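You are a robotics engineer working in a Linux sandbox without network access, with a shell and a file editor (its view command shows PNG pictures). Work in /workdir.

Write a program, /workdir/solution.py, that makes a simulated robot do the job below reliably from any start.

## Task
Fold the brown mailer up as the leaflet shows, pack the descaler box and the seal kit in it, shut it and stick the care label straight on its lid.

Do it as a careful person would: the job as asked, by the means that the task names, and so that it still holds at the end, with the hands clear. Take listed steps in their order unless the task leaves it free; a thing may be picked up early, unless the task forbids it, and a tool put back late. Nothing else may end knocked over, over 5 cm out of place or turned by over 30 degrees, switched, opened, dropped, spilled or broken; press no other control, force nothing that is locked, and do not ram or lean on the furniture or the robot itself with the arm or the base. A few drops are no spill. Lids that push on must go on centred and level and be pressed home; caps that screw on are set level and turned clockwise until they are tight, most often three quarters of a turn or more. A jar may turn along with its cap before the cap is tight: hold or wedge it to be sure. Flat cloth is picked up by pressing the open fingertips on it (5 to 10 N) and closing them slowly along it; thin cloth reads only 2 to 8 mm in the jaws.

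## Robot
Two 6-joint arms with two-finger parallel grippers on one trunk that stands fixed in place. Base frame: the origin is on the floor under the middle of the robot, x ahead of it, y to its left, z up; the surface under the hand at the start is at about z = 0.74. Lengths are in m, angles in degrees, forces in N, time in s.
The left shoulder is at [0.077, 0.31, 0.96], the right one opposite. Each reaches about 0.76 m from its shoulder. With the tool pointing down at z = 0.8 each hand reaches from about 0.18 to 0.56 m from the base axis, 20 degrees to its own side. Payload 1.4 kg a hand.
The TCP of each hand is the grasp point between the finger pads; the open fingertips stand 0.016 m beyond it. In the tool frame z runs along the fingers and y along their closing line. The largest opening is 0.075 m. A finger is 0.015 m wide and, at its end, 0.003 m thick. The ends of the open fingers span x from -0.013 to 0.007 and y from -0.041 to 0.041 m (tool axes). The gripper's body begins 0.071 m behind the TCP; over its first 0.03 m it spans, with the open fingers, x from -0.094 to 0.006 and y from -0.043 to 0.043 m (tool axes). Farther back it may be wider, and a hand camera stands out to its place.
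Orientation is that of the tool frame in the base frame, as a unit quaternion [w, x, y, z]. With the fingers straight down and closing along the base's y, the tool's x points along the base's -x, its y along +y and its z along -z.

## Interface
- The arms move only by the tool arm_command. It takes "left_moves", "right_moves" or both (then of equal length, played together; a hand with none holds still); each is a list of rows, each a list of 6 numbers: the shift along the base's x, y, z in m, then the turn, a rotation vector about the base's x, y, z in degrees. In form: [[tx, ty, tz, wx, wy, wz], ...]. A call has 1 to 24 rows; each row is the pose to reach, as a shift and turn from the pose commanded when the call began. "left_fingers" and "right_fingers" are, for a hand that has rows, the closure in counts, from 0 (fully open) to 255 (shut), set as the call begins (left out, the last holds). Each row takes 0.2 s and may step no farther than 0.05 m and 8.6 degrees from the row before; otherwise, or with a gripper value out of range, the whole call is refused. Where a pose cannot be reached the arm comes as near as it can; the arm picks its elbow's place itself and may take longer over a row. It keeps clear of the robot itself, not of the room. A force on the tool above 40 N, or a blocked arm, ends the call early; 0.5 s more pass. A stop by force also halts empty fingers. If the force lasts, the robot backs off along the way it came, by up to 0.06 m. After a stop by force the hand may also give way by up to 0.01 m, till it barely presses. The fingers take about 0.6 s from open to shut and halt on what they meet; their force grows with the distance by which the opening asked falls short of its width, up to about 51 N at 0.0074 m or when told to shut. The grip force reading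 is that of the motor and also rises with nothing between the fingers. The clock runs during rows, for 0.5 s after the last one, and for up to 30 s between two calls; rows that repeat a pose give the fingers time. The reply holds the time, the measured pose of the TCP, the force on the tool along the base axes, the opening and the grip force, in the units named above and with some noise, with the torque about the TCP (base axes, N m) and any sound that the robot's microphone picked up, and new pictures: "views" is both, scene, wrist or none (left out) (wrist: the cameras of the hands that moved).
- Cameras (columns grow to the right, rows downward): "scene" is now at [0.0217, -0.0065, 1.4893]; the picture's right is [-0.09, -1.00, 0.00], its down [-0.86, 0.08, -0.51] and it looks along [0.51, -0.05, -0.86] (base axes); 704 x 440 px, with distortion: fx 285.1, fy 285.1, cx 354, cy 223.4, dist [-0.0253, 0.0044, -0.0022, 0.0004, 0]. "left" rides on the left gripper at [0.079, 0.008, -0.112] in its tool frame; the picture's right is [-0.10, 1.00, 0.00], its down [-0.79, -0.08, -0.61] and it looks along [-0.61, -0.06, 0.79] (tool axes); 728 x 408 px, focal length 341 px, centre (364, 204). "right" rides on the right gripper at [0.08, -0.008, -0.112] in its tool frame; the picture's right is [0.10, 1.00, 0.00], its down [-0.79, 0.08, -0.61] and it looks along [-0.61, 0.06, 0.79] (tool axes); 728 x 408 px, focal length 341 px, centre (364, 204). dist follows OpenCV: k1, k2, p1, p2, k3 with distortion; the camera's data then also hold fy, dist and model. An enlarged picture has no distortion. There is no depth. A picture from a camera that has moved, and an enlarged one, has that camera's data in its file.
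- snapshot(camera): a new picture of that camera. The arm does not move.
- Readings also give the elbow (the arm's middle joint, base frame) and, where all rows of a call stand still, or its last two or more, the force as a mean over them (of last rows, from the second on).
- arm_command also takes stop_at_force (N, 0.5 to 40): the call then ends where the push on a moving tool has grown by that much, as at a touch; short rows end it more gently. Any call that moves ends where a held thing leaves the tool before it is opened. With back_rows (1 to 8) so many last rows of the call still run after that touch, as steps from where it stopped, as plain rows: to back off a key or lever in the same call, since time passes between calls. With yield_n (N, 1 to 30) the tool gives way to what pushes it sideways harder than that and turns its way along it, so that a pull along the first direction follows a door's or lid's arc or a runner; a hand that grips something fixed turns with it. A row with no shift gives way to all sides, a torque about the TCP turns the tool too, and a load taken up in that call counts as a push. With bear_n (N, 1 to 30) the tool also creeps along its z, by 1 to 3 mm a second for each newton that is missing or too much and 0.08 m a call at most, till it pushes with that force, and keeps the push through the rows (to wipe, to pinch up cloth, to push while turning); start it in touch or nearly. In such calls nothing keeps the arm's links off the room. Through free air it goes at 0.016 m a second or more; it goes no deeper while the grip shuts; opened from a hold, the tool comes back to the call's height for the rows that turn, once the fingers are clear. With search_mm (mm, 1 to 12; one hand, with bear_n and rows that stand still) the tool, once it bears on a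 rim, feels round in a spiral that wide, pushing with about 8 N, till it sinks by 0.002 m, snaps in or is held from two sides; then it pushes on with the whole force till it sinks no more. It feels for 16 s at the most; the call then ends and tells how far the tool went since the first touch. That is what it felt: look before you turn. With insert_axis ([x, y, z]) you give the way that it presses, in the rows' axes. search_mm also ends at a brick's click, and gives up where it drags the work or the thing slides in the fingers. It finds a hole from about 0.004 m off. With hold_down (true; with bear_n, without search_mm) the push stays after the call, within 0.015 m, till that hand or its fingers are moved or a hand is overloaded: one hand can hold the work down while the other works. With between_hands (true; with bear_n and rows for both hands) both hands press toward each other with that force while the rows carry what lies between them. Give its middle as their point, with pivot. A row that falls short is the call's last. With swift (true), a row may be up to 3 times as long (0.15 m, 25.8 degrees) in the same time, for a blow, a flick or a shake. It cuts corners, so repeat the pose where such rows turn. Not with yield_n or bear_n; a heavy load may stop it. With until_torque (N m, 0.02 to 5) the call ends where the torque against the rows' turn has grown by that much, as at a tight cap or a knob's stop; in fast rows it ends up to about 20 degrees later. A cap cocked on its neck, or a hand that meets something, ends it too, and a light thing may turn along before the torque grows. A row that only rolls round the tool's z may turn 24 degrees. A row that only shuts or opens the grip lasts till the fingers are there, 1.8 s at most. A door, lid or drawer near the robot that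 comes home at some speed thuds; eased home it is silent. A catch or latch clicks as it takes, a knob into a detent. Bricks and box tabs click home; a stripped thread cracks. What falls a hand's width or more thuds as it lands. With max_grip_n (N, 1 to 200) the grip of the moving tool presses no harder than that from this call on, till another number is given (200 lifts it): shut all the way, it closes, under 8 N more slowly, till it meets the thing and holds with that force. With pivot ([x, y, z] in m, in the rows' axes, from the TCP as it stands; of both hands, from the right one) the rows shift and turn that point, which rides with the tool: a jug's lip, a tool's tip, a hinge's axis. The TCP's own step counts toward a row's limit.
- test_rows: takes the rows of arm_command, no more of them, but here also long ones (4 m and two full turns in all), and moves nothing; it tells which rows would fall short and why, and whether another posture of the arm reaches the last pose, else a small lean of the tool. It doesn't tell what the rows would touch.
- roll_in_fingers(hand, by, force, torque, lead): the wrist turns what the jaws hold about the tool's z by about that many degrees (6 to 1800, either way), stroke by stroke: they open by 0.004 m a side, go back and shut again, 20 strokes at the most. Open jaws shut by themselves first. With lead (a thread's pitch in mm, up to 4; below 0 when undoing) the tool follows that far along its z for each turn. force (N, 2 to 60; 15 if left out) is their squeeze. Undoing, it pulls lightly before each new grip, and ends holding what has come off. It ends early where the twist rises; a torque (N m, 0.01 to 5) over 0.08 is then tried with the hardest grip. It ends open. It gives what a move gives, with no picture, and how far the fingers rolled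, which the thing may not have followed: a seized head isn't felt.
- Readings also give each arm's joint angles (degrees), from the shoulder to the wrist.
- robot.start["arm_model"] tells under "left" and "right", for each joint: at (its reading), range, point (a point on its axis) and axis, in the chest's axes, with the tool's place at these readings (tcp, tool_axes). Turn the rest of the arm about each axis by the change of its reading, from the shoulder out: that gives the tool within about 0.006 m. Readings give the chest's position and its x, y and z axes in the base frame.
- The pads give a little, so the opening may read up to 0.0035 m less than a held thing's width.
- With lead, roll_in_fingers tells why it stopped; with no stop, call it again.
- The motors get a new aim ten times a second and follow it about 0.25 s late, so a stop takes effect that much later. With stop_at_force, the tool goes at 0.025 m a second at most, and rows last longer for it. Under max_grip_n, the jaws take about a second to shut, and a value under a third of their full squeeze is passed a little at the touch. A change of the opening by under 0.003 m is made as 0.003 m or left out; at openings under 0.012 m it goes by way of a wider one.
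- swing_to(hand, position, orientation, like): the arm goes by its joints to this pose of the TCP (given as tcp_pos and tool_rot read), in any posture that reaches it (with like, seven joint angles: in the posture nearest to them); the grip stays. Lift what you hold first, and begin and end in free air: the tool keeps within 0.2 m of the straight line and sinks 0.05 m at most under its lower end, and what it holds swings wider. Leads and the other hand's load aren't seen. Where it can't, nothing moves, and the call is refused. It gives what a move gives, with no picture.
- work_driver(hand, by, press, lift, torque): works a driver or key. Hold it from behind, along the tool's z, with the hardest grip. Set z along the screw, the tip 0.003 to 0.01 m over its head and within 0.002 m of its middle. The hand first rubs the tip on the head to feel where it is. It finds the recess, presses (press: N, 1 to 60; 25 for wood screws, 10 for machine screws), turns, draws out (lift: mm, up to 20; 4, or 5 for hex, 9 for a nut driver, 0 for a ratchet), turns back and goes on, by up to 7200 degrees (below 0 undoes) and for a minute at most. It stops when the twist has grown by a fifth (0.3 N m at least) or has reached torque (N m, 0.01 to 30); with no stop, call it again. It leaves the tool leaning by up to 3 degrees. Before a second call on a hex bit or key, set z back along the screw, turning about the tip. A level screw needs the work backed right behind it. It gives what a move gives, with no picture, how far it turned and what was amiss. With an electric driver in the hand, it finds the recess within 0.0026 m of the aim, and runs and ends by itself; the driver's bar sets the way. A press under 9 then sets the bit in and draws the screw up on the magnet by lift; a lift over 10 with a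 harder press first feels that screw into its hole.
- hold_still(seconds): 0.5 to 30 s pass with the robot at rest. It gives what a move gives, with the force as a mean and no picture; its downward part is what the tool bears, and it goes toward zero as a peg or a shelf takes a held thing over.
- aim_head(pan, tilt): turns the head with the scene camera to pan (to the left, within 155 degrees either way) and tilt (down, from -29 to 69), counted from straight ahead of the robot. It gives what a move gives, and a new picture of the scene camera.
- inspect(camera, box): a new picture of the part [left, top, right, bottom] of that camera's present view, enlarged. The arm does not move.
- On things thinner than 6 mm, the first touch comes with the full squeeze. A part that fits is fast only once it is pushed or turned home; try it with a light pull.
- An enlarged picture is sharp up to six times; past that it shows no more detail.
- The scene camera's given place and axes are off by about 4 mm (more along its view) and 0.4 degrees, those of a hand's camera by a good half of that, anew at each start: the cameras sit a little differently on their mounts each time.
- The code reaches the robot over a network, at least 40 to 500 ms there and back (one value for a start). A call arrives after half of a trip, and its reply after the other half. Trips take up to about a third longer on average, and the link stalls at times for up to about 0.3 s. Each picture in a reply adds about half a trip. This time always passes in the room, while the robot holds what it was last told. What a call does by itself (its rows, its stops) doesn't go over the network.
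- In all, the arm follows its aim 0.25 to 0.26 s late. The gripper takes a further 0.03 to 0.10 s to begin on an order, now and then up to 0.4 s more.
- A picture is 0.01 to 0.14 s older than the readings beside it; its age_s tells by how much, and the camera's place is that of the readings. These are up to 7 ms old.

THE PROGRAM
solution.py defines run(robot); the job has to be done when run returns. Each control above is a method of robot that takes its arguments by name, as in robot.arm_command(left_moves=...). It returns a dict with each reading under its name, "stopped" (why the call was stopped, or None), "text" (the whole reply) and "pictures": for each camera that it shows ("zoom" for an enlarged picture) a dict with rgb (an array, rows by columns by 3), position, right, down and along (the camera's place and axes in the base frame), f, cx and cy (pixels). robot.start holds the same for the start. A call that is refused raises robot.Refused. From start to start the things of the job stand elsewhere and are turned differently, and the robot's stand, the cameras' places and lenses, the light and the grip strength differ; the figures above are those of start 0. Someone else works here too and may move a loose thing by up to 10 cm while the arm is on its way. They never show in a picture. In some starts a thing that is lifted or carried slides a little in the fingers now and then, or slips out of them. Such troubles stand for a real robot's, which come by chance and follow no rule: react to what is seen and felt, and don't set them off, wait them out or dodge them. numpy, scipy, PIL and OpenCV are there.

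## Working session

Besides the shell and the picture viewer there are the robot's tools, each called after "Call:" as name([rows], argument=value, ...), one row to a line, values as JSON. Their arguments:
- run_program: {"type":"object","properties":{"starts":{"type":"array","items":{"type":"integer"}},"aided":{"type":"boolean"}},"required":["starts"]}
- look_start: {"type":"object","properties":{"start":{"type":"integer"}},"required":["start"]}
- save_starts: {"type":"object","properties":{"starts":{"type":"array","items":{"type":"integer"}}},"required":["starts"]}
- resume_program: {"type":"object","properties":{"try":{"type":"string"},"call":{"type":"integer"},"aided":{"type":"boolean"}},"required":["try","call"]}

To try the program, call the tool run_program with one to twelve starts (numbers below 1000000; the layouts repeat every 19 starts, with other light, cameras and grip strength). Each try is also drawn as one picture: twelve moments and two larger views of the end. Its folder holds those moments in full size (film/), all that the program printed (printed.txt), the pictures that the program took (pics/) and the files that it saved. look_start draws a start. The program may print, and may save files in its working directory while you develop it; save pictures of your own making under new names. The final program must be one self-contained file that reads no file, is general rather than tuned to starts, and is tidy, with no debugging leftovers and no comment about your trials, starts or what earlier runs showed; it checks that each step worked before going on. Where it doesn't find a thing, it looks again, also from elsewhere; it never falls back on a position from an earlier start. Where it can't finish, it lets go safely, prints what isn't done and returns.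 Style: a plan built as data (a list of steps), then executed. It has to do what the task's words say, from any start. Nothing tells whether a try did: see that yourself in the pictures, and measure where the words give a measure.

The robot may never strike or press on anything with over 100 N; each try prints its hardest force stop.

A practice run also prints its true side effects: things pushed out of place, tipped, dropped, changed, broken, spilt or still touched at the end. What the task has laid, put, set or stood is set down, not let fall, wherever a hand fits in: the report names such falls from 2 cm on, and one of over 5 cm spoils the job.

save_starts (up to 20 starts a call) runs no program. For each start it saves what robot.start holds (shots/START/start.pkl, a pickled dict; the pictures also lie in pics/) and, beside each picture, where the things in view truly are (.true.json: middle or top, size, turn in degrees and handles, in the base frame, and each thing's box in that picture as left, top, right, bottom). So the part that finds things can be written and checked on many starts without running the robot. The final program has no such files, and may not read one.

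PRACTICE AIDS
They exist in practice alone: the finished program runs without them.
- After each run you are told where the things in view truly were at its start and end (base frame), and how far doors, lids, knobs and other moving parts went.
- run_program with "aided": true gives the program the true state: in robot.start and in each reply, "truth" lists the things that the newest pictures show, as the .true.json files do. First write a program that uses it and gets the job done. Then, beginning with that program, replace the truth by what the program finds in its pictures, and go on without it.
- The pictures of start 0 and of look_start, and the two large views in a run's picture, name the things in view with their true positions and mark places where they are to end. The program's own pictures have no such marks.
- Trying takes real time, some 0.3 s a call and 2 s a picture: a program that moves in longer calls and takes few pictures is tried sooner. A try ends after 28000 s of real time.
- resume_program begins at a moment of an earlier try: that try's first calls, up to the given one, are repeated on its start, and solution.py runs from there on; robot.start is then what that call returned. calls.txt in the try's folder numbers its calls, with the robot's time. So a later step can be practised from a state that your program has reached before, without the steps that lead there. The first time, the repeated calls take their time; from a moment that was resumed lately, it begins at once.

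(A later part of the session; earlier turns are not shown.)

```bash
cd /workdir && ls && cat mk.sh && wc -l src/*.py
```

```text
__pycache__
b.sh
exp
last.sh
lib
mk.sh
pics
runs
scratch
shots
solution.py
src
start0
tools
#!/bin/bash
# mk.sh [resume.pkl] [from] [until] [experiment.py]  -> development solution.py
cd /workdir; cat src/[a-y]_*.py src/z_dev.py > solution.py
python3 - "$1" "$2" "$3" >> solution.py <<'P'
import sys; print(f"RESUME, FROM, UNTIL, PAD = {sys.argv[1]!r}, {sys.argv[2]!r}, {sys.argv[3]!r}, {__import__("os").environ.get("PAD", 0)}")
P
[ -n "$4" ] && cat "$4" >> solution.py
python3 -c "exec(open('/workdir/solution.py').read())"
  216 src/a_geometry.py
  136 src/b_arm.py
  178 src/c_motion.py
  245 src/d_vision.py
  425 src/e_moves.py
  184 src/f_room.py
  349 src/g_job.py
   98 src/z_dev.py
 1831 total
```

```bash
cd /workdir && cat src/g_job.py
```

```text
# ---------------------------------------------------------------- the job

PARKED = Way((470, 270, 190), aim())
TABLE_AREA = grid([190, 780], [-560, 560], [0])
HEAD_AIMS = (0, 60), (-15, 55), (15, 55), (0, 68)
PINKNESS = {"descaler box": -1, "seal kit": 1}
# Postures from which a hand camera looks at the blank: yaw, tilt, lean and the camera's height.
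VIEWS = ((0, 15, -10, 240), (60, 35, 5, 220), (20, 0, -25, 200), (100, 10, -25, 210), (-30, 30, 0, 210),
         (130, 25, 10, 220), (80, -15, 0, 210), (30, -10, 15, 220), (0, 40, -20, 190), (90, 35, -15, 200),
         (-40, 15, -20, 200), (45, 20, -30, 200))


class Job:
    def __init__(self, robot):
        self.rig = Rig(robot)
        self.head = self.scene = self.table = self.room = self.goods = self.frame = self.holder = None
        self.scene_error, self.angles, self.locked = np.zeros(6), {}, set()

    # Looking

    def zoom(self, points):
        pixels, size = self.scene.project(points), self.scene.rgb.shape[1::-1]
        box = np.clip([pixels.min(0) - 6, pixels.max(0) + 6], 0, size).astype(int).ravel().tolist()
        return View.of(self.rig.call("inspect", camera="scene", box=box)["pictures"]["zoom"]).moved(self.scene_error)

    def close_up(self, frame, *angle_sets):
        corners = np.vstack([face for angles in angle_sets for face in mailer_faces(frame, angles)])
        return self.zoom(np.vstack([corners + shift for shift in grid([-15, 15], [-15, 15], [0])]))

    def park(self, *sides):
        for side in sides or HAND:
            tcp, tool, _ = self.rig.state(side, AHEAD)
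            if tcp[2] < 125:
                self.rig.play([move(side, [110])], AHEAD)
            self.rig.travel(side, PARKED, AHEAD)

    def look(self, aims=()):
        """Measures where the mailer lies and how the creases stand that were meant to move."""
        expected = {**self.angles, **{name: aims[name][1] for name in aims}}
        view = self.close_up(self.frame, self.angles, expected)
        self.frame, self.angles, share = find_mailer(view, self.table, self.frame, expected, self.angles, list(aims), self.locked)
        return share

    def aim_head(self, pan, tilt):
        if self.head != (pan, tilt):
            self.head = pan, tilt
            self.scene = View.of(self.rig.call("aim_head", pan=pan, tilt=tilt)["pictures"]["scene"])
            self.table = table_hue(self.scene)

    def survey(self):
        """Finds the blank and everything that stands about it."""
        self.park()
        for head in HEAD_AIMS:
            self.aim_head(*head)
            wide = self.zoom(TABLE_AREA)
            self.frame = find_blank(wide, self.table)
            if self.look() > .6:
                break
        else:
            raise Trouble("the blank is not to be seen")
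        found = [find_goods(wide, self.table, pinkness, BOARD.height) for pinkness in PINKNESS.values()]
        self.goods, label = [each.frame for each in found if each.share > .35], find_label(wide, self.table)
        self.room = Room(wide, self.table, mailer_faces(self.frame, self.angles), self.goods, label.frame if label.share > .6 else None)

    def seek(self, what, find, least_share):
        """Looks over the table for a thing, and again with the head turned where it is not found."""
        home = self.head
        for head in (home, *HEAD_AIMS):
            self.aim_head(*head)
            found = find(self.zoom(TABLE_AREA))
            if found.share > least_share:
                self.aim_head(*home)
                return found.frame
            self.park()
        raise Trouble(f"the {what} is not to be seen")

    def hand_view(self, side):
        return self.rig.arms[side].true_view(self.rig.hand_view(side), self.rig.read_joints(side))

    def true_up_scene_camera(self):
        """The blank's known shape tells how the scene camera is tilted."""
        view = self.close_up(self.frame, {})
        fit = fit_rim(lit_warmth(view), .06, lambda values: (view.moved(values[3:]), mailer_faces(Frame(*values[:3]), {})),
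                      np.r_[self.frame.pose, np.zeros(6)], vec(50, 50, 10, 3, 3, 4, .3, .3, .3), (4, 3))
        self.scene_error = fit.values[3:]
        self.survey()

    def calibrate(self, count):
        """Each hand camera looks at the blank from several sides, which shows where the hand truly is."""
        for side in HAND:
            arm = self.rig.arms[side]
            for _ in range(3):
                before, errors, sightings = self.frame, arm.errors, list(arm.sightings)
                self.sight_blank(side, count)
                self.park(side)
                if self.look() > .6 and self.frame.gap_to(before) < 2 and len(arm.sightings) - len(sightings) >= count / 2:
                    break
                arm.errors, arm.sightings = errors, sightings
                self.survey()
            else:
                raise Trouble(f"the {HAND[side]} hand camera does not show the blank")

    def sight_blank(self, side, count):
        arm, seen = self.rig.arms[side], 0
        middle = AHEAD.into(self.frame.out(BLANK_MIDDLE)) * (side, 1, 1)
        for *posture, height in VIEWS:
            tool = aim(*posture)
            sight_line = tool @ (-.35, 0, .94)
            tip = middle + sight_line * height / sight_line[2] - tool @ (80, 0, -128)
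            ways = [Way(tip + shift, tool) for shift in ((0, 0, 0), (30, -25, 0), (60, -50, 0), (0, 30, 0))]
            ways = [way for way in ways if self.room.hand_margins(arm, poses_of([move(side, [way])], side), AHEAD).min() > 8]
            if ways and seen < count:
                self.rig.travel(side, ways[0], AHEAD)
                seen += arm.sight(self.rig.hand_view(side), self.rig.read_joints(side), mailer_faces(self.frame, {}))

    # Bringing the blank within reach

    def free_blank(self):
        """Where the board with the goods lies on the blank, it is pushed just off it."""
        arms, shoved = self.rig.arms, 0
        while len(self.goods) == 2:
            edge, distance = way_off_blank(board_under(self.goods), self.frame)
            print('board', edge.pose, distance)
            if distance < 9 or shoved + distance > 45:
                return
            shove = min((shove_board(distance, yaw, lean) for yaw in (0, 90) for lean in (0, -12, -24)),
                        key=lambda moves: self.room.hand_strain(arms, moves, edge, True))
            pin = min((pin_down(RIGHT, AHEAD.into(self.frame.out((u, v, 0))), lean) for u, v in ((0, 0), (60, 0), (110, 0), (40, 130))
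                       for lean in (0, -22)), key=lambda moves: self.room.hand_strain(arms, moves, AHEAD))
            self.rig.go_and_play(pin[:2], AHEAD)
            self.rig.go_and_play(shove, edge)
            self.rig.play(pin[2:], AHEAD)
            shoved += distance
            self.survey()

    def slide(self):
        arms, poses = self.rig.arms, folding_poses()
        for _ in range(4):
            goal = self.room.work_place(arms, poses, self.frame)

            def good_enough():
                return self.room.work_strain(arms, poses, self.frame) < 1.15 * self.room.work_strain(arms, poses, goal) + .15

            if good_enough():
                return
            for _ in range(10):
                path = self.room.slide_path(self.frame, goal)
                path = path[:max(2, sum(self.frame.gap_to(frame) < 70 for frame in path))]
                self.rig.go_and_play(self.room.best_stroke(arms, path), AHEAD)
                self.frame = path[-1]
                if self.look() < .5 or good_enough() or self.frame.gap_to(goal) < 3:
                    break
            self.survey()

    def take_places(self):
        for side in HAND:
            self.rig.travel(side, resting(), self.frame)

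    # Folding

    def hold(self, side, hold):
        """Has one hand hold the mailer down, or none."""
        if self.holder == (side, hold):
            return
        if self.holder:
            self.rig.play(let_go(*self.holder), self.frame)
        self.holder = (side, hold) if hold else None
        if hold:
            self.rig.play(hold_down(side, hold), self.frame)
        self.look()

    def fold(self, side, script, hold, aims):
        """One hand works on the card while the other holds it, till its creases stand within their aims."""
        if script is pry_front and self.room.front_overhang(self.frame) > 0:
            script = lift_overhanging_front
        for _ in range(3):
            self.hold(-side, hold)
            self.rig.play(script(side), self.frame)
            self.look(aims)
            amiss = [name for name, (low, _, high) in aims.items() if not low <= self.angles[name] <= high]
            if not amiss:
                return
        raise Trouble(f"the {amiss[0]} does not stay where it was folded")

    def roll(self, side):
        """Rolls a side wall over the ears until its tab is heard to click home."""
        self.hold(-side, IN_TRAY)
        clicks = self.rig.clicks
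        self.rig.play(roll_side_wall(side), self.frame)
        for grip in (10, 15, 22):
            self.rig.play(drag_side_wall(side, grip), self.frame)
            if self.rig.clicks > clicks:
                break
        self.rig.play(leave_side_wall(side), self.frame)
        if self.rig.clicks == clicks:
            raise Trouble("its tab does not click into the floor")
        self.lock(["front wall", "back wall"] + [part(name, side) for name in SIDE_WALL])
        self.look()

    def lock(self, creases):
        self.locked.update(creases)
        self.angles.update(dict.fromkeys(creases, 90))

    # Packing

    def lies_in_tray(self, name):
        """Where one of the goods lies in the tray, in the mailer's frame, if it does."""
        view = self.close_up(self.frame, self.angles)
        front_wall = dict(zip(PANELS, mailer_faces(self.frame, self.angles)))["front wall"]
        found = find_goods(view, self.table, PINKNESS[name], 2 * HALF_CARD, hidden=cv2.dilate(cover(view, [front_wall]), np.ones((7, 7))))
        return self.frame.into(found.frame.origin) if found.share > .25 else None

    def pack(self, name, u):
        self.hold(RIGHT, None)
        for _ in range(4):
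            if not self.pick_up(name):
                continue
            self.rig.play(bring_goods(LEFT, u), self.frame)
            self.rig.play(put_goods(LEFT, u), self.frame)
            self.look()
            place = self.lies_in_tray(name)
            print(name, 'in tray at', place)
            if place is not None:
                return
        raise Trouble(f"the {name} could not be put into the tray")

    def pick_up(self, name):
        def find(view, height_doubt=.1):
            return find_goods(view, self.table, PINKNESS[name], BOARD.height, height_doubt)

        def awkwardness(frame, lean):
            return self.room.hand_strain(self.rig.arms, take_goods(LEFT, BOARD.height, lean), frame, True) + lean / 20

        self.park(LEFT)
        goods = self.seek(name, find, .35)
        frame, lean = min(((goods.shifted(0, 0, way), lean) for way in (90, -90) for lean in (-33, -27, -21)),
                          key=lambda choice: awkwardness(*choice))
        self.rig.go_and_play([move(LEFT, [over_goods(100, lean), over_goods(45, lean)], 66)], frame)
        found = find(self.hand_view(LEFT), 6)
        print(name, lean, round(found.share, 2), round(found.bottom, 1), found.frame and found.frame.pose - frame.pose)
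        if found.share < .4 or np.linalg.norm(found.frame.origin - frame.origin) > 25:
            return False
        frame = Frame(*found.frame.origin[:2], frame.yaw + wrap(found.frame.yaw + 90 - frame.yaw, 180))
        self.rig.play(take_goods(LEFT, BOARD.height * (found.bottom > 2), lean), frame)
        return self.rig.opening(LEFT) > 40

    # Labelling

    def stick_label(self):
        self.hold(LEFT, None)
        for _ in range(4):
            self.park()
            label = self.seek("care label", lambda view: find_label(view, self.table), .65)
            grip, place = self.room.label_grip_and_place(self.rig.arms, label, self.frame)
            print('label', label.pose, grip, place.pose)
            if self.frame.gap_to(place) > 8:
                self.rig.go_and_play(carrying(self.frame, place), self.frame)
                self.frame = place
                self.park()
                self.look()
            if self.peel_label(grip, label):
                self.rig.go_and_play(grip.lay(LABEL_ON_LID), self.frame)
                self.park(RIGHT)
                return
        raise Trouble("the label could not be taken off its feeder")

    def peel_label(self, grip, label):
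        self.rig.go_and_play(grip.approach(FEEDER.height * Z), label)
        found = refind_label(self.hand_view(RIGHT), label, FEEDER.height, 5)
        print('near label', found.frame.pose - label.pose, found[1:])
        if found.share < .45 or found.frame.gap_to(label) > 20:
            self.rig.play([move(RIGHT, [140])], label)
            return False
        self.rig.play(grip.peel(found.bottom * Z), found.frame)
        left = refind_label(self.hand_view(RIGHT), found.frame, found.bottom, 1)
        print('left', left.share)
        return left.share < .45

    def press_label(self):
        def label_on_lid():
            self.look()
            found = refind_label(self.close_up(self.frame, self.angles), self.frame.shifted(*LABEL_ON_LID[:2]), LABEL_ON_LID[2], .1)
            at, askew = self.frame.into(found.frame.origin) + LABEL_ON_LID[2] * Z, wrap(found.frame.yaw - self.frame.yaw)
            print('on lid', at, askew, found.share)
            if found.share < .4 or abs(askew) > 6 or (np.abs(at[:2]) > (35, 22)).any():
                raise Trouble("the label does not lie straight on the lid")
            return at

        self.rig.play(press_label(LEFT, label_on_lid()), self.frame)
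        label_on_lid()


SIDE_WALL = ("front ear", "back ear", "outer wall", "wall top", "inner wall")
Step = namedtuple("Step", "task action arguments", defaults=((),))


def folding(task, side, script, hold, aims):
    """A fold by one hand; aims give the least, the usual and the greatest angle for the creases that move."""
    return Step(task, Job.fold, (side, script, hold, {name if name in PANELS else part(name, side): aim for name, aim in aims.items()}))


def folding_poses():
    """Every pose that the folds take the hands through."""
    moves = [each for side in HAND for each in roll_side_wall(side) + hold_down(side, IN_TRAY)]
    moves += put_goods(LEFT, -28) + put_goods(LEFT, 28)
    for step in PLAN:
        if step.action is Job.fold:
            side, script, hold, _ = step.arguments
            moves += script(side) + hold_down(-side, hold)
    return {side: poses_of(moves, side) for side in HAND}


ANY = (-90, 0, 200)
PLAN = [
    Step("find the blank", Job.survey),
    Step("true up the scene camera", Job.true_up_scene_camera),
    Step("measure the arms roughly", Job.calibrate, (4,)),
    Step("free the blank", Job.free_blank),
    Step("slide the blank to where both hands reach it", Job.slide),
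    Step("measure the arms", Job.calibrate, (8,)),
    Step("bring the hands to the blank", Job.take_places),
    folding("pry up the left side flap", LEFT, pry_side, ON_FLOOR, {"inner wall": (8, 14, 40)}),
    folding("pry up the right side flap", RIGHT, pry_side, ON_FLOOR, {"inner wall": (8, 14, 40)}),
    folding("pry up the front wall", RIGHT, pry_front, ON_FLOOR, {"front wall": (8, 16, 40)}),
    folding("pry up the right lid wing", RIGHT, pry_wing, ON_FLOOR, {"lid wing": (8, 14, 40)}),
    folding("raise the lid", RIGHT, raise_lid, BEFORE_LID, {"back wall": (10, 34, 60)}),
    folding("fold up the back wall", RIGHT, crease_back_wall, ON_OUTER_WALL,
            {"back wall": (65, 90, 110), "lid": ANY, "lid wing": (-90, 27, 90), "left back ear": (-90, -15, 90), "right back ear": (-90, -15, 90)}),
    folding("straighten the right lid wing", RIGHT, straighten_wing, ON_OUTER_WALL, {"lid wing": (-25, -8, 8), "back wall": (50, 90, 110), "lid": ANY}),
    folding("fold up the front wall", RIGHT, crease_front_wall, ON_OUTER_WALL, {"front wall": (70, 90, 110), "left front ear": (-90, -20, 90), "right front ear": (-90, -20, 90)}),
    folding("fold in the right back ear", RIGHT, fold_back_ear, ON_OUTER_WALL, {"back ear": (70, 95, 130), "back wall": (50, 78, 110)}),
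    folding("fold in the right front ear", RIGHT, fold_front_ear, ON_OUTER_WALL, {"front ear": (70, 95, 130), "front wall": (50, 84, 110)}),
    folding("fold in the left back ear", LEFT, fold_back_ear, ON_OUTER_WALL, {"back ear": (70, 95, 130), "back wall": (50, 78, 110)}),
    folding("fold in the left front ear", LEFT, fold_front_ear, ON_OUTER_WALL, {"front ear": (70, 95, 130), "front wall": (50, 84, 110)}),
    folding("set the back wall upright", LEFT, right_back_wall, ON_OUTER_WALL, {"back wall": (50, 87, 110), "lid": ANY}),
    Step("roll the left side wall", Job.roll, (LEFT,)),
    Step("roll the right side wall", Job.roll, (RIGHT,)),
    Step("pack the descaler box", Job.pack, ("descaler box", -28)),
    Step("pack the seal kit", Job.pack, ("seal kit", 28)),
    folding("fold in the left lid wing", LEFT, fold_wing, ON_WALL_TOP, {"lid wing": (80, 97, 125), "lid": ANY}),
    folding("fold in the right lid wing", RIGHT, fold_wing, ON_WALL_TOP, {"lid wing": (80, 97, 125), "lid": ANY}),
    folding("crease the tuck flap", RIGHT, crease_tuck_flap, ON_WALL_TOP, {"tuck flap": (20, 44, 90), "lid": ANY}),
    folding("shut the lid", RIGHT, shut_lid, ON_WALL_TOP, {"lid": (85, 90, 100), "tuck flap": (70, 90, 110)}),
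    Step("stick the label on the lid", Job.stick_label),
    Step("press the label on", Job.press_label),
    Step("take the hands away", Job.park),
]
```

```bash
cd /workdir && cat src/z_dev.py src/c_motion.py
```

```text
# ---- development harness
import pickle, time, traceback, os
np.set_printoptions(precision=1, suppress=True, linewidth=200)
SHORT = lambda n: ''.join(w[0] for w in n.split()) if ' ' in n else n
DEV = dict(calls=0, looks=[], t0=time.time(), log=[], step='')
def T(rig): return {t['name']: t for t in rig.reply_any.get('truth') or []} if hasattr(rig, 'reply_any') else {}
_call = Rig.call
def call(self, name, **k):
    DEV['calls'] += 1; r = _call(self, name, **k); self.reply_any = {'truth': r.get('truth')}
    extra = [l for l in r.get('text', '').split('\n') if re.search('heard|short|reach|meet|leant|stopped in', l)]
    if extra: print('   !', DEV['calls'], ' / '.join(extra)[:230])
    DEV['log'].append((DEV['calls'], DEV['step'], name, {a: b for a, b in k.items() if 'moves' not in a}, {a: b for a, b in r.items() if a not in ('pictures',)}, {s: self.arms[s].true_pose(self.read_joints(s)) for s in HAND}, {s: self.arms[s].true_pose(self.joints[s]) for s in HAND}))
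    for t in r.get('truth') or []:
        if 'centre' in t and not t['name'].startswith('brown mailer ') and t['name'] in ('brown mailer', 'seal kit', 'descaler box', 'care label', 'care set board', 'label feeder'):
            c = np.array(t['centre']) * 1000; o = DEV.setdefault('where', {}).get(t['name']); DEV['where'][t['name']] = c; DEV.setdefault('first', {}).setdefault(t['name'], c); DEV.setdefault('last', {})[t['name']] = t
            near = min(np.linalg.norm(self.reading(s)[0] + TABLE_TOP - c) for s in HAND)
            if o is not None and np.linalg.norm(c - o) > 8 and (t['name'] in ('care set board', 'label feeder') or near > 40): DEV.setdefault('moved', []).append(f"#{DEV['calls']} {t['name']} {(c - o).round()} near {near:.0f} in {DEV['step']}")
    DEV.setdefault('angles', {}).update(true_angles(T(self)))
    return r
Rig.call = call
def true_angles(t):
    a = {n: t['brown mailer ' + n] for n in PANELS if 'brown mailer ' + n in t}
    return {n: v['now'] for n, v in a.items() if 'now' in v}
_fm = find_mailer
def find_mailer(view, table, frame, expected, former, loose, locked):
    t0 = time.time(); out = _fm(view, table, frame, expected, former, loose, locked); t = T(DEV['job'].rig); ta = true_angles(t); m = t.get('brown mailer')
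    e = vec(*(out[0].origin[:2] - np.array(m['centre'][:2]) * 1000), wrap(out[0].yaw - m['yaw'])) if m else None
    print(f"  #{DEV['calls']} {out[0].pose} e{e} s{out[2]:.2f}", ' '.join(f"{SHORT(n)}={out[1].get(n, 0):.0f}/{ta.get(n, np.nan):.0f}" for n in PANELS if n in loose or abs(ta.get(n, out[1].get(n, 0)) - out[1].get(n, 0)) > 4.5))
    DEV['looks'].append(dict(call=DEV['calls'], step=DEV['step'], view=tuple(view), table=table, frame=frame.pose, expected=expected, former=former, loose=loose, locked=set(locked), truth=t, out=(out[0].pose, out[1], out[2])))
    return out
_Room = Room.__init__
def room_init(self, view, table, mailer, goods, label):
    goods = list(goods); _Room(self, view, table, mailer, goods, label)
    DEV.setdefault('rooms', []).append(dict(view=tuple(view), table=table, frame=DEV['job'].frame.pose, goods=[g.pose for g in goods], label=label and label.pose, truth=T(DEV['job'].rig)))
Room.__init__ = room_init
_wp = Room.work_place
def work_place(self, arms, poses, now):
    g = _wp(self, arms, poses, now); print('  goal', g.pose, self.blank_margins(g), *(self.hand_margins(arms[s], poses[s], g) for s in HAND), f'{self.work_strain(arms, poses, g):.2f} now {self.work_strain(arms, poses, now):.2f}'); return g
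Room.work_place = work_place
_sight = Arm.sight
def sight(self, view, joints, faces):
    before = self.true_pose(joints)[0]; b = self.true_view(view, joints); ok = _sight(self, view, joints, faces)
    if ok: s = self.sightings[-1]; a = self.true_view(view, joints); d = lambda v: np.linalg.norm(s.place + s.axes @ v.axes.T @ (before - v.place) - before); print(f' cal {d(b):.1f}>{d(a):.1f}', end='')
    else: print(' cal X', end='')
    return ok
Arm.sight = sight
def plain(o):
    if isinstance(o, tuple) and hasattr(o, '_fields'): return ('NT', type(o).__name__, [plain(v) for v in o])
    if isinstance(o, (list, tuple)): return type(o)(plain(v) for v in o)
    if isinstance(o, dict): return {k: plain(v) for k, v in o.items()}
    if type(o).__name__ in ('Job', 'Rig', 'Arm', 'Room', 'Frame'): return ('OB', type(o).__name__, {k: plain(v) for k, v in o.__dict__.items() if k not in ('robot', 'reply')})
    return o
def unplain(o):
    if isinstance(o, tuple) and len(o) == 3 and isinstance(o[0], str) and o[0] == 'NT': return globals()[o[1]](*map(unplain, o[2]))
    if isinstance(o, tuple) and len(o) == 3 and isinstance(o[0], str) and o[0] == 'OB': c = globals()[o[1]]; x = c.__new__(c); x.__dict__.update(unplain(o[2])); return x
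    if isinstance(o, (list, tuple)): return type(o)(unplain(v) for v in o)
    if isinstance(o, dict): return {k: unplain(v) for k, v in o.items()}
    return o
def tr(job, *names):
    t = T(job.rig); return ' '.join(f"{n[:4]} {job.frame.into(np.array(t[n]['centre']) * 1000 - TABLE_TOP).round()} y{wrap(t[n]['yaw'] - job.frame.yaw):.0f} t{t[n]['tilt']}" for n in names or ('seal kit', 'descaler box', 'care label') if n in t)
def keep(job, tag, side=None, names=()):
    v = job.hand_view(side) if side else job.close_up(job.frame, job.angles); a = job.rig.arms[side or 1]
    pickle.dump(dict(view=tuple(v), truth=T(job.rig), frame=job.frame.pose, table=job.table, pose=a.true_pose(job.rig.read_joints(side or 1))), open(f'k_{tag}.pkl', 'wb'))
    print(' #', DEV['calls'], tag, tr(job, *names), 'w', round(job.rig.opening(-1), 1), round(job.rig.opening(1), 1))
def dump(job, tag): pickle.dump((DEV['step'], DEV['calls'], plain(job)), open(f"{tag}_{DEV['calls']}.pkl", 'wb'))
def steps(job, first, last):
    for s in PLAN[[first in s.task for s in PLAN].index(True):[last in s.task for s in PLAN].index(True) + 1]:
        DEV['step'] = s.task; print(s.task); s.action(job, *s.arguments)
def run(robot):
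    first = 0
    if RESUME:
        task, DEV['calls'], job = pickle.load(open('/workdir/runs/' + RESUME, 'rb')); job = unplain(job); job.rig.robot, job.rig.reply = robot, robot.start
        first = [s.task for s in PLAN].index(FROM or task) + (not FROM)
        job.__dict__ = {**Job(robot).__dict__, **job.__dict__}
    else: job = Job(robot)
    DEV['job'] = job; end = 'DONE'
    try:
        if 'experiment' in globals(): experiment(job); return
        for n, step in list(enumerate(PLAN))[first:]:
            DEV['step'] = step.task; print(f'\n[{n}] {step.task}', end=''); step.action(job, *step.arguments)
            pickle.dump((step.task, DEV['calls'], plain(job)), open(f"s{n:02d}_{DEV['calls']}.pkl", 'wb'))
            if UNTIL and UNTIL in step.task: break
    except Trouble as e: end = f'TROUBLE in [{n}] {DEV["step"]}: {e}' if 'experiment' not in globals() else f'TROUBLE {e}'
    except Exception: end = 'CRASH ' + traceback.format_exc()[-700:]
    finally:
        pickle.dump((DEV['step'], DEV['calls'], plain(job)), open(f"end_{DEV['calls']}.pkl", 'wb'))
        for l in DEV['looks'] + DEV.get('rooms', []): l['view'] = (cv2.imencode('.png', l['view'][0])[1],) + l['view'][1:]
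        pickle.dump({k: DEV.get(k) for k in ('looks', 'rooms', 'log')}, open('dev.pkl', 'wb'))
        print('MOVED', *DEV.get('moved', []), sep='\n  ')
        L = DEV.get('last', {}); summary = ''
        if 'brown mailer' in L:
            m = L['brown mailer']; F = Frame(*np.array(m['centre'][:2]) * 1000, m['yaw'])
            summary = f'box {F.pose} ' + ' '.join(f"{n[:4]} {F.into(np.array(L[n]['centre']) * 1000 - TABLE_TOP).round()} y{wrap(L[n]['yaw'] - F.yaw):.0f} t{L[n]['tilt']}" for n in ('seal kit', 'descaler box', 'care label') if n in L)
            summary += ' ' + ' '.join(f'{SHORT(n)}={v:.0f}' for n, v in DEV['angles'].items() if abs(v - 90) > 3.5 and abs(v) > 2)
        print('\n' + ' \n' * PAD, end, 'calls', DEV['calls'], 'real', round(time.time() - DEV['t0']), 'sim', job.rig.reply['t'], 'clicks', job.rig.clicks, summary)
        if PAD:
            try: robot.inspect(camera='scene', box=[0, 0, 40, 25]); robot.inspect(camera='left', box=[0, 380, 40, 405]); robot.inspect(camera='right', box=[0, 380, 40, 405])
            except Exception: pass
# ---------------------------------------------------------------- motion

# A waypoint puts a point of the fingertips (touch, from their middle) at a place and pushes with a force.
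# Waypoints are written for the right hand, and mirrored for the left. A plain number is a straight rise.
Way = namedtuple("Way", "at tool force touch", defaults=((0, 0, 0), (0, 0)))
Move = namedtuple("Move", "ways jaws step wait grip", defaults=(None, 25, 0, None))
Rows = namedtuple("Rows", "tcp tool force point")
POINTING_DOWN = np.diag([-1., 1, -1])
OPEN = 75


def aim(yaw=0, tilt=0, lean=0):
    """The tool pointing down, its camera yawed from the front to its own side, its top tilted outward
    and leant toward the lid."""
    return turn(Y, tilt) @ turn(X, -lean) @ turn(Z, 90 + yaw) @ POINTING_DOWN


def move(side, ways, jaws=None, **options):
    return Move({side: ways}, jaws, **options)


def for_hand(way, side):
    """A waypoint's place, tool, force and point of the tool, for one of the hands."""
    mirror = vec(side, 1, 1)
    return (mirror * way.at, mirror[:, None] * way.tool * (1, side, 1), mirror * way.force,
            FINGERTIP + (way.touch[0], side * way.touch[1], 0))


def interpolate(state, ways, side, step, swivel=6):
    """Rows that lead from a state (TCP, tool, force) through the waypoints."""
    tcp, tool, force = state
    rows = []
    for way in ways:
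        if isinstance(way, Way):
            at, to_tool, to_force, point = for_hand(way, side)
        else:
            point = FINGERTIP
            at, to_tool, to_force = (tcp + tool @ point) * (1, 1, 0) + way * Z, tool, np.zeros(3)
        start, swing = tcp + tool @ point, to_rotvec(to_tool @ tool.T)
        spans = (np.linalg.norm(at - start) / step, np.linalg.norm(swing) / swivel, np.linalg.norm(to_force - force) / 2.5)
        count = max(1, int(np.ceil(max(spans) - 1e-6)))
        share = np.arange(1, count + 1)[:, None] / count
        tools = from_rotvec(share * swing) @ tool
        rows.append((start + share * (at - start) - tools @ point, tools, force + share * (to_force - force),
                     np.tile(point, (count, 1))))
        tcp, tool, force = (values[-1] for values in rows[-1][:3])
    return Rows(*map(np.concatenate, zip(*rows)))


def in_steps(start, poses):
    """The poses, with others put between wherever a step is longer than the robot takes."""
    steps = []
    for tcp, tool in poses:
        shift, swing = tcp - start[0], to_rotvec(tool @ start[1].T)
        count = int(max(np.linalg.norm(shift) / 49, np.linalg.norm(swing) / 8.5)) + 1
        steps += [(start[0] + shift * k / count, from_rotvec(swing * k / count) @ start[1]) for k in range(1, count + 1)]
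        start = tcp, tool
    return steps


class Rig:
    """Drives both arms to true poses, allowing for their errors, friction and softness."""

    def __init__(self, robot):
        self.robot, self.reply = robot, robot.start
        self.arms = {side: Arm(side, robot.start) for side in HAND}
        self.commanded = {side: self.reading(side) for side in HAND}
        self.joints = {side: self.read_joints(side) for side in HAND}
        self.drift = {side: np.zeros(6) for side in HAND}
        self.force = {side: np.zeros(3) for side in HAND}
        self.clicks = 0

    def call(self, name, **arguments):
        try:
            reply = getattr(self.robot, name)(**arguments)
        except self.robot.Refused as refusal:
            raise Trouble(f"{name} was refused: {refusal}")
        if "left_tcp_pos" in reply:
            self.reply = reply
        self.clicks += len(re.findall(r"heard:.*click", reply.get("text", "")))
        return reply

    def reading(self, side):
        w, x, y, z = self.reply[f"{HAND[side]}_tool_rot"]
        return np.array(self.reply[f"{HAND[side]}_tcp_pos"]) * 1000 - TABLE_TOP, Rotation.from_quat([x, y, z, w]).as_matrix()

    def read_joints(self, side):
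        return self.arms[side].inverse(*self.reading(side))

    def opening(self, side):
        return self.reply[f"{HAND[side]}_grip_width"] * 1000

    def state(self, side, frame):
        """Where the hand was last sent, in a frame."""
        tcp, tool = self.arms[side].true_pose(self.joints[side])
        return frame.into(tcp), frame.axes.T @ tool, self.force[side] @ frame.axes

    def hand_view(self, side):
        picture = self.call("snapshot", camera=HAND[side])["pictures"][HAND[side]]
        return View.of(picture)

    def play(self, moves, frame):
        for each in moves:
            tracks = {}
            for side, ways in each.ways.items():
                rows = interpolate(self.state(side, frame), ways, side, each.step)
                joints = self.arms[side].joints_for(frame.out(rows.tcp), frame.axes @ rows.tool)
                if self.arms[side].margin(joints).min() < 0:
                    raise Trouble(f"the {HAND[side]} hand cannot reach that far")
                tracks[side] = joints, rows.force @ frame.axes.T, rows.point
            options = {} if each.grip is None else {"max_grip_n": each.grip}
            if each.jaws is not None:
                options.update({f"{HAND[side]}_fingers": round(255 * (1 - each.jaws / OPEN)) for side in tracks})
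            self.send({side: self.commands(side, *track) for side, track in tracks.items()}, each.wait, options)

    def go_and_play(self, moves, frame):
        for side, ways in moves[0].ways.items():
            self.travel(side, ways[0], frame)
        self.play(moves, frame)

    def commands(self, side, joints, forces, points):
        """Poses to command so that the soft joints come to these angles and push with these forces."""
        arm, leads = self.arms[side], []
        for row in joints:
            self.drift[side] = np.clip(self.drift[side] + (row - self.joints[side]) / .15, -1, 1)
            self.joints[side] = row
            leads.append(self.drift[side] * JOINT_FRICTION)
        self.force[side] = forces[-1]
        pushes = np.degrees(arm.torques(joints, forces, points) / JOINT_STIFFNESS)
        return list(zip(*arm.forward(np.clip(joints + leads + pushes, arm.low + .3, arm.high - .3))))

    def send(self, tracks, wait=0, options=None):
        tracks = {side: in_steps(self.commanded[side], poses) for side, poses in tracks.items()}
        count = max(map(len, tracks.values())) + wait
        tracks = {side: poses + poses[-1:] * (count - len(poses)) for side, poses in tracks.items()}
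        done = 0
        while done < count:
            arguments, before = dict(options or {}), dict(self.commanded)
            for side, poses in tracks.items():
                tcp0, tool0 = self.commanded[side]
                arguments[f"{HAND[side]}_moves"] = [[*map(float, (tcp - tcp0) / 1000), *map(float, to_rotvec(tool @ tool0.T))]
                                                    for tcp, tool in poses[done:done + 24]]
            reply = self.call("arm_command", **arguments)
            self.commanded.update({side: poses[done:done + 24][-1] for side, poses in tracks.items()})
            stopped = reply["stopped"] or ""
            if "held thing" in stopped:
                # Such a stop leaves both hands commanded to where they stand, so both are sent on afresh.
                done += int(re.search(r"row (\d+)", stopped)[1])
                self.commanded = {side: self.reading(side) for side in HAND}
                self.send({side: [tracks[side][done - 1] if side in tracks else before[side]] for side in HAND})
            elif stopped or re.search(r"short|out of reach|would meet", reply["text"]):
                self.start_from_readings()
                raise Trouble(stopped or "a hand fell short of its path")
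            else:
                done += 24

    def start_from_readings(self):
        for side in HAND:
            self.commanded[side], self.joints[side] = self.reading(side), self.read_joints(side)
            self.drift[side], self.force[side] = np.zeros(6), np.zeros(3)

    def travel(self, side, way, frame):
        """Goes by the joints to a far pose, no lower than the lower end."""
        arm = self.arms[side]
        rows = interpolate(self.state(side, frame), [way], side, 1000, 360)
        start, end = self.joints[side], arm.joints_for(frame.out(rows.tcp[-1]), frame.axes @ rows.tool[-1])
        if arm.margin(end) < 0:
            raise Trouble(f"the {HAND[side]} hand cannot reach that far")
        joints = np.linspace(start, end, int(np.abs(end - start).max() / 4) + 3)
        tcp, tool = arm.forward(joints)
        for lift in (1, .75, .5, .25, 0):
            raised = arm.inverse(tcp + lift * np.outer(np.maximum(tcp[[0, -1], 2].min() - tcp[:, 2], 0), Z), tool)
            if arm.margin(raised).min() >= 0:
                joints = raised
                break
        self.send({side: self.commands(side, joints[1:], np.zeros((len(joints) - 1, 3)), FINGERTIP)})
```

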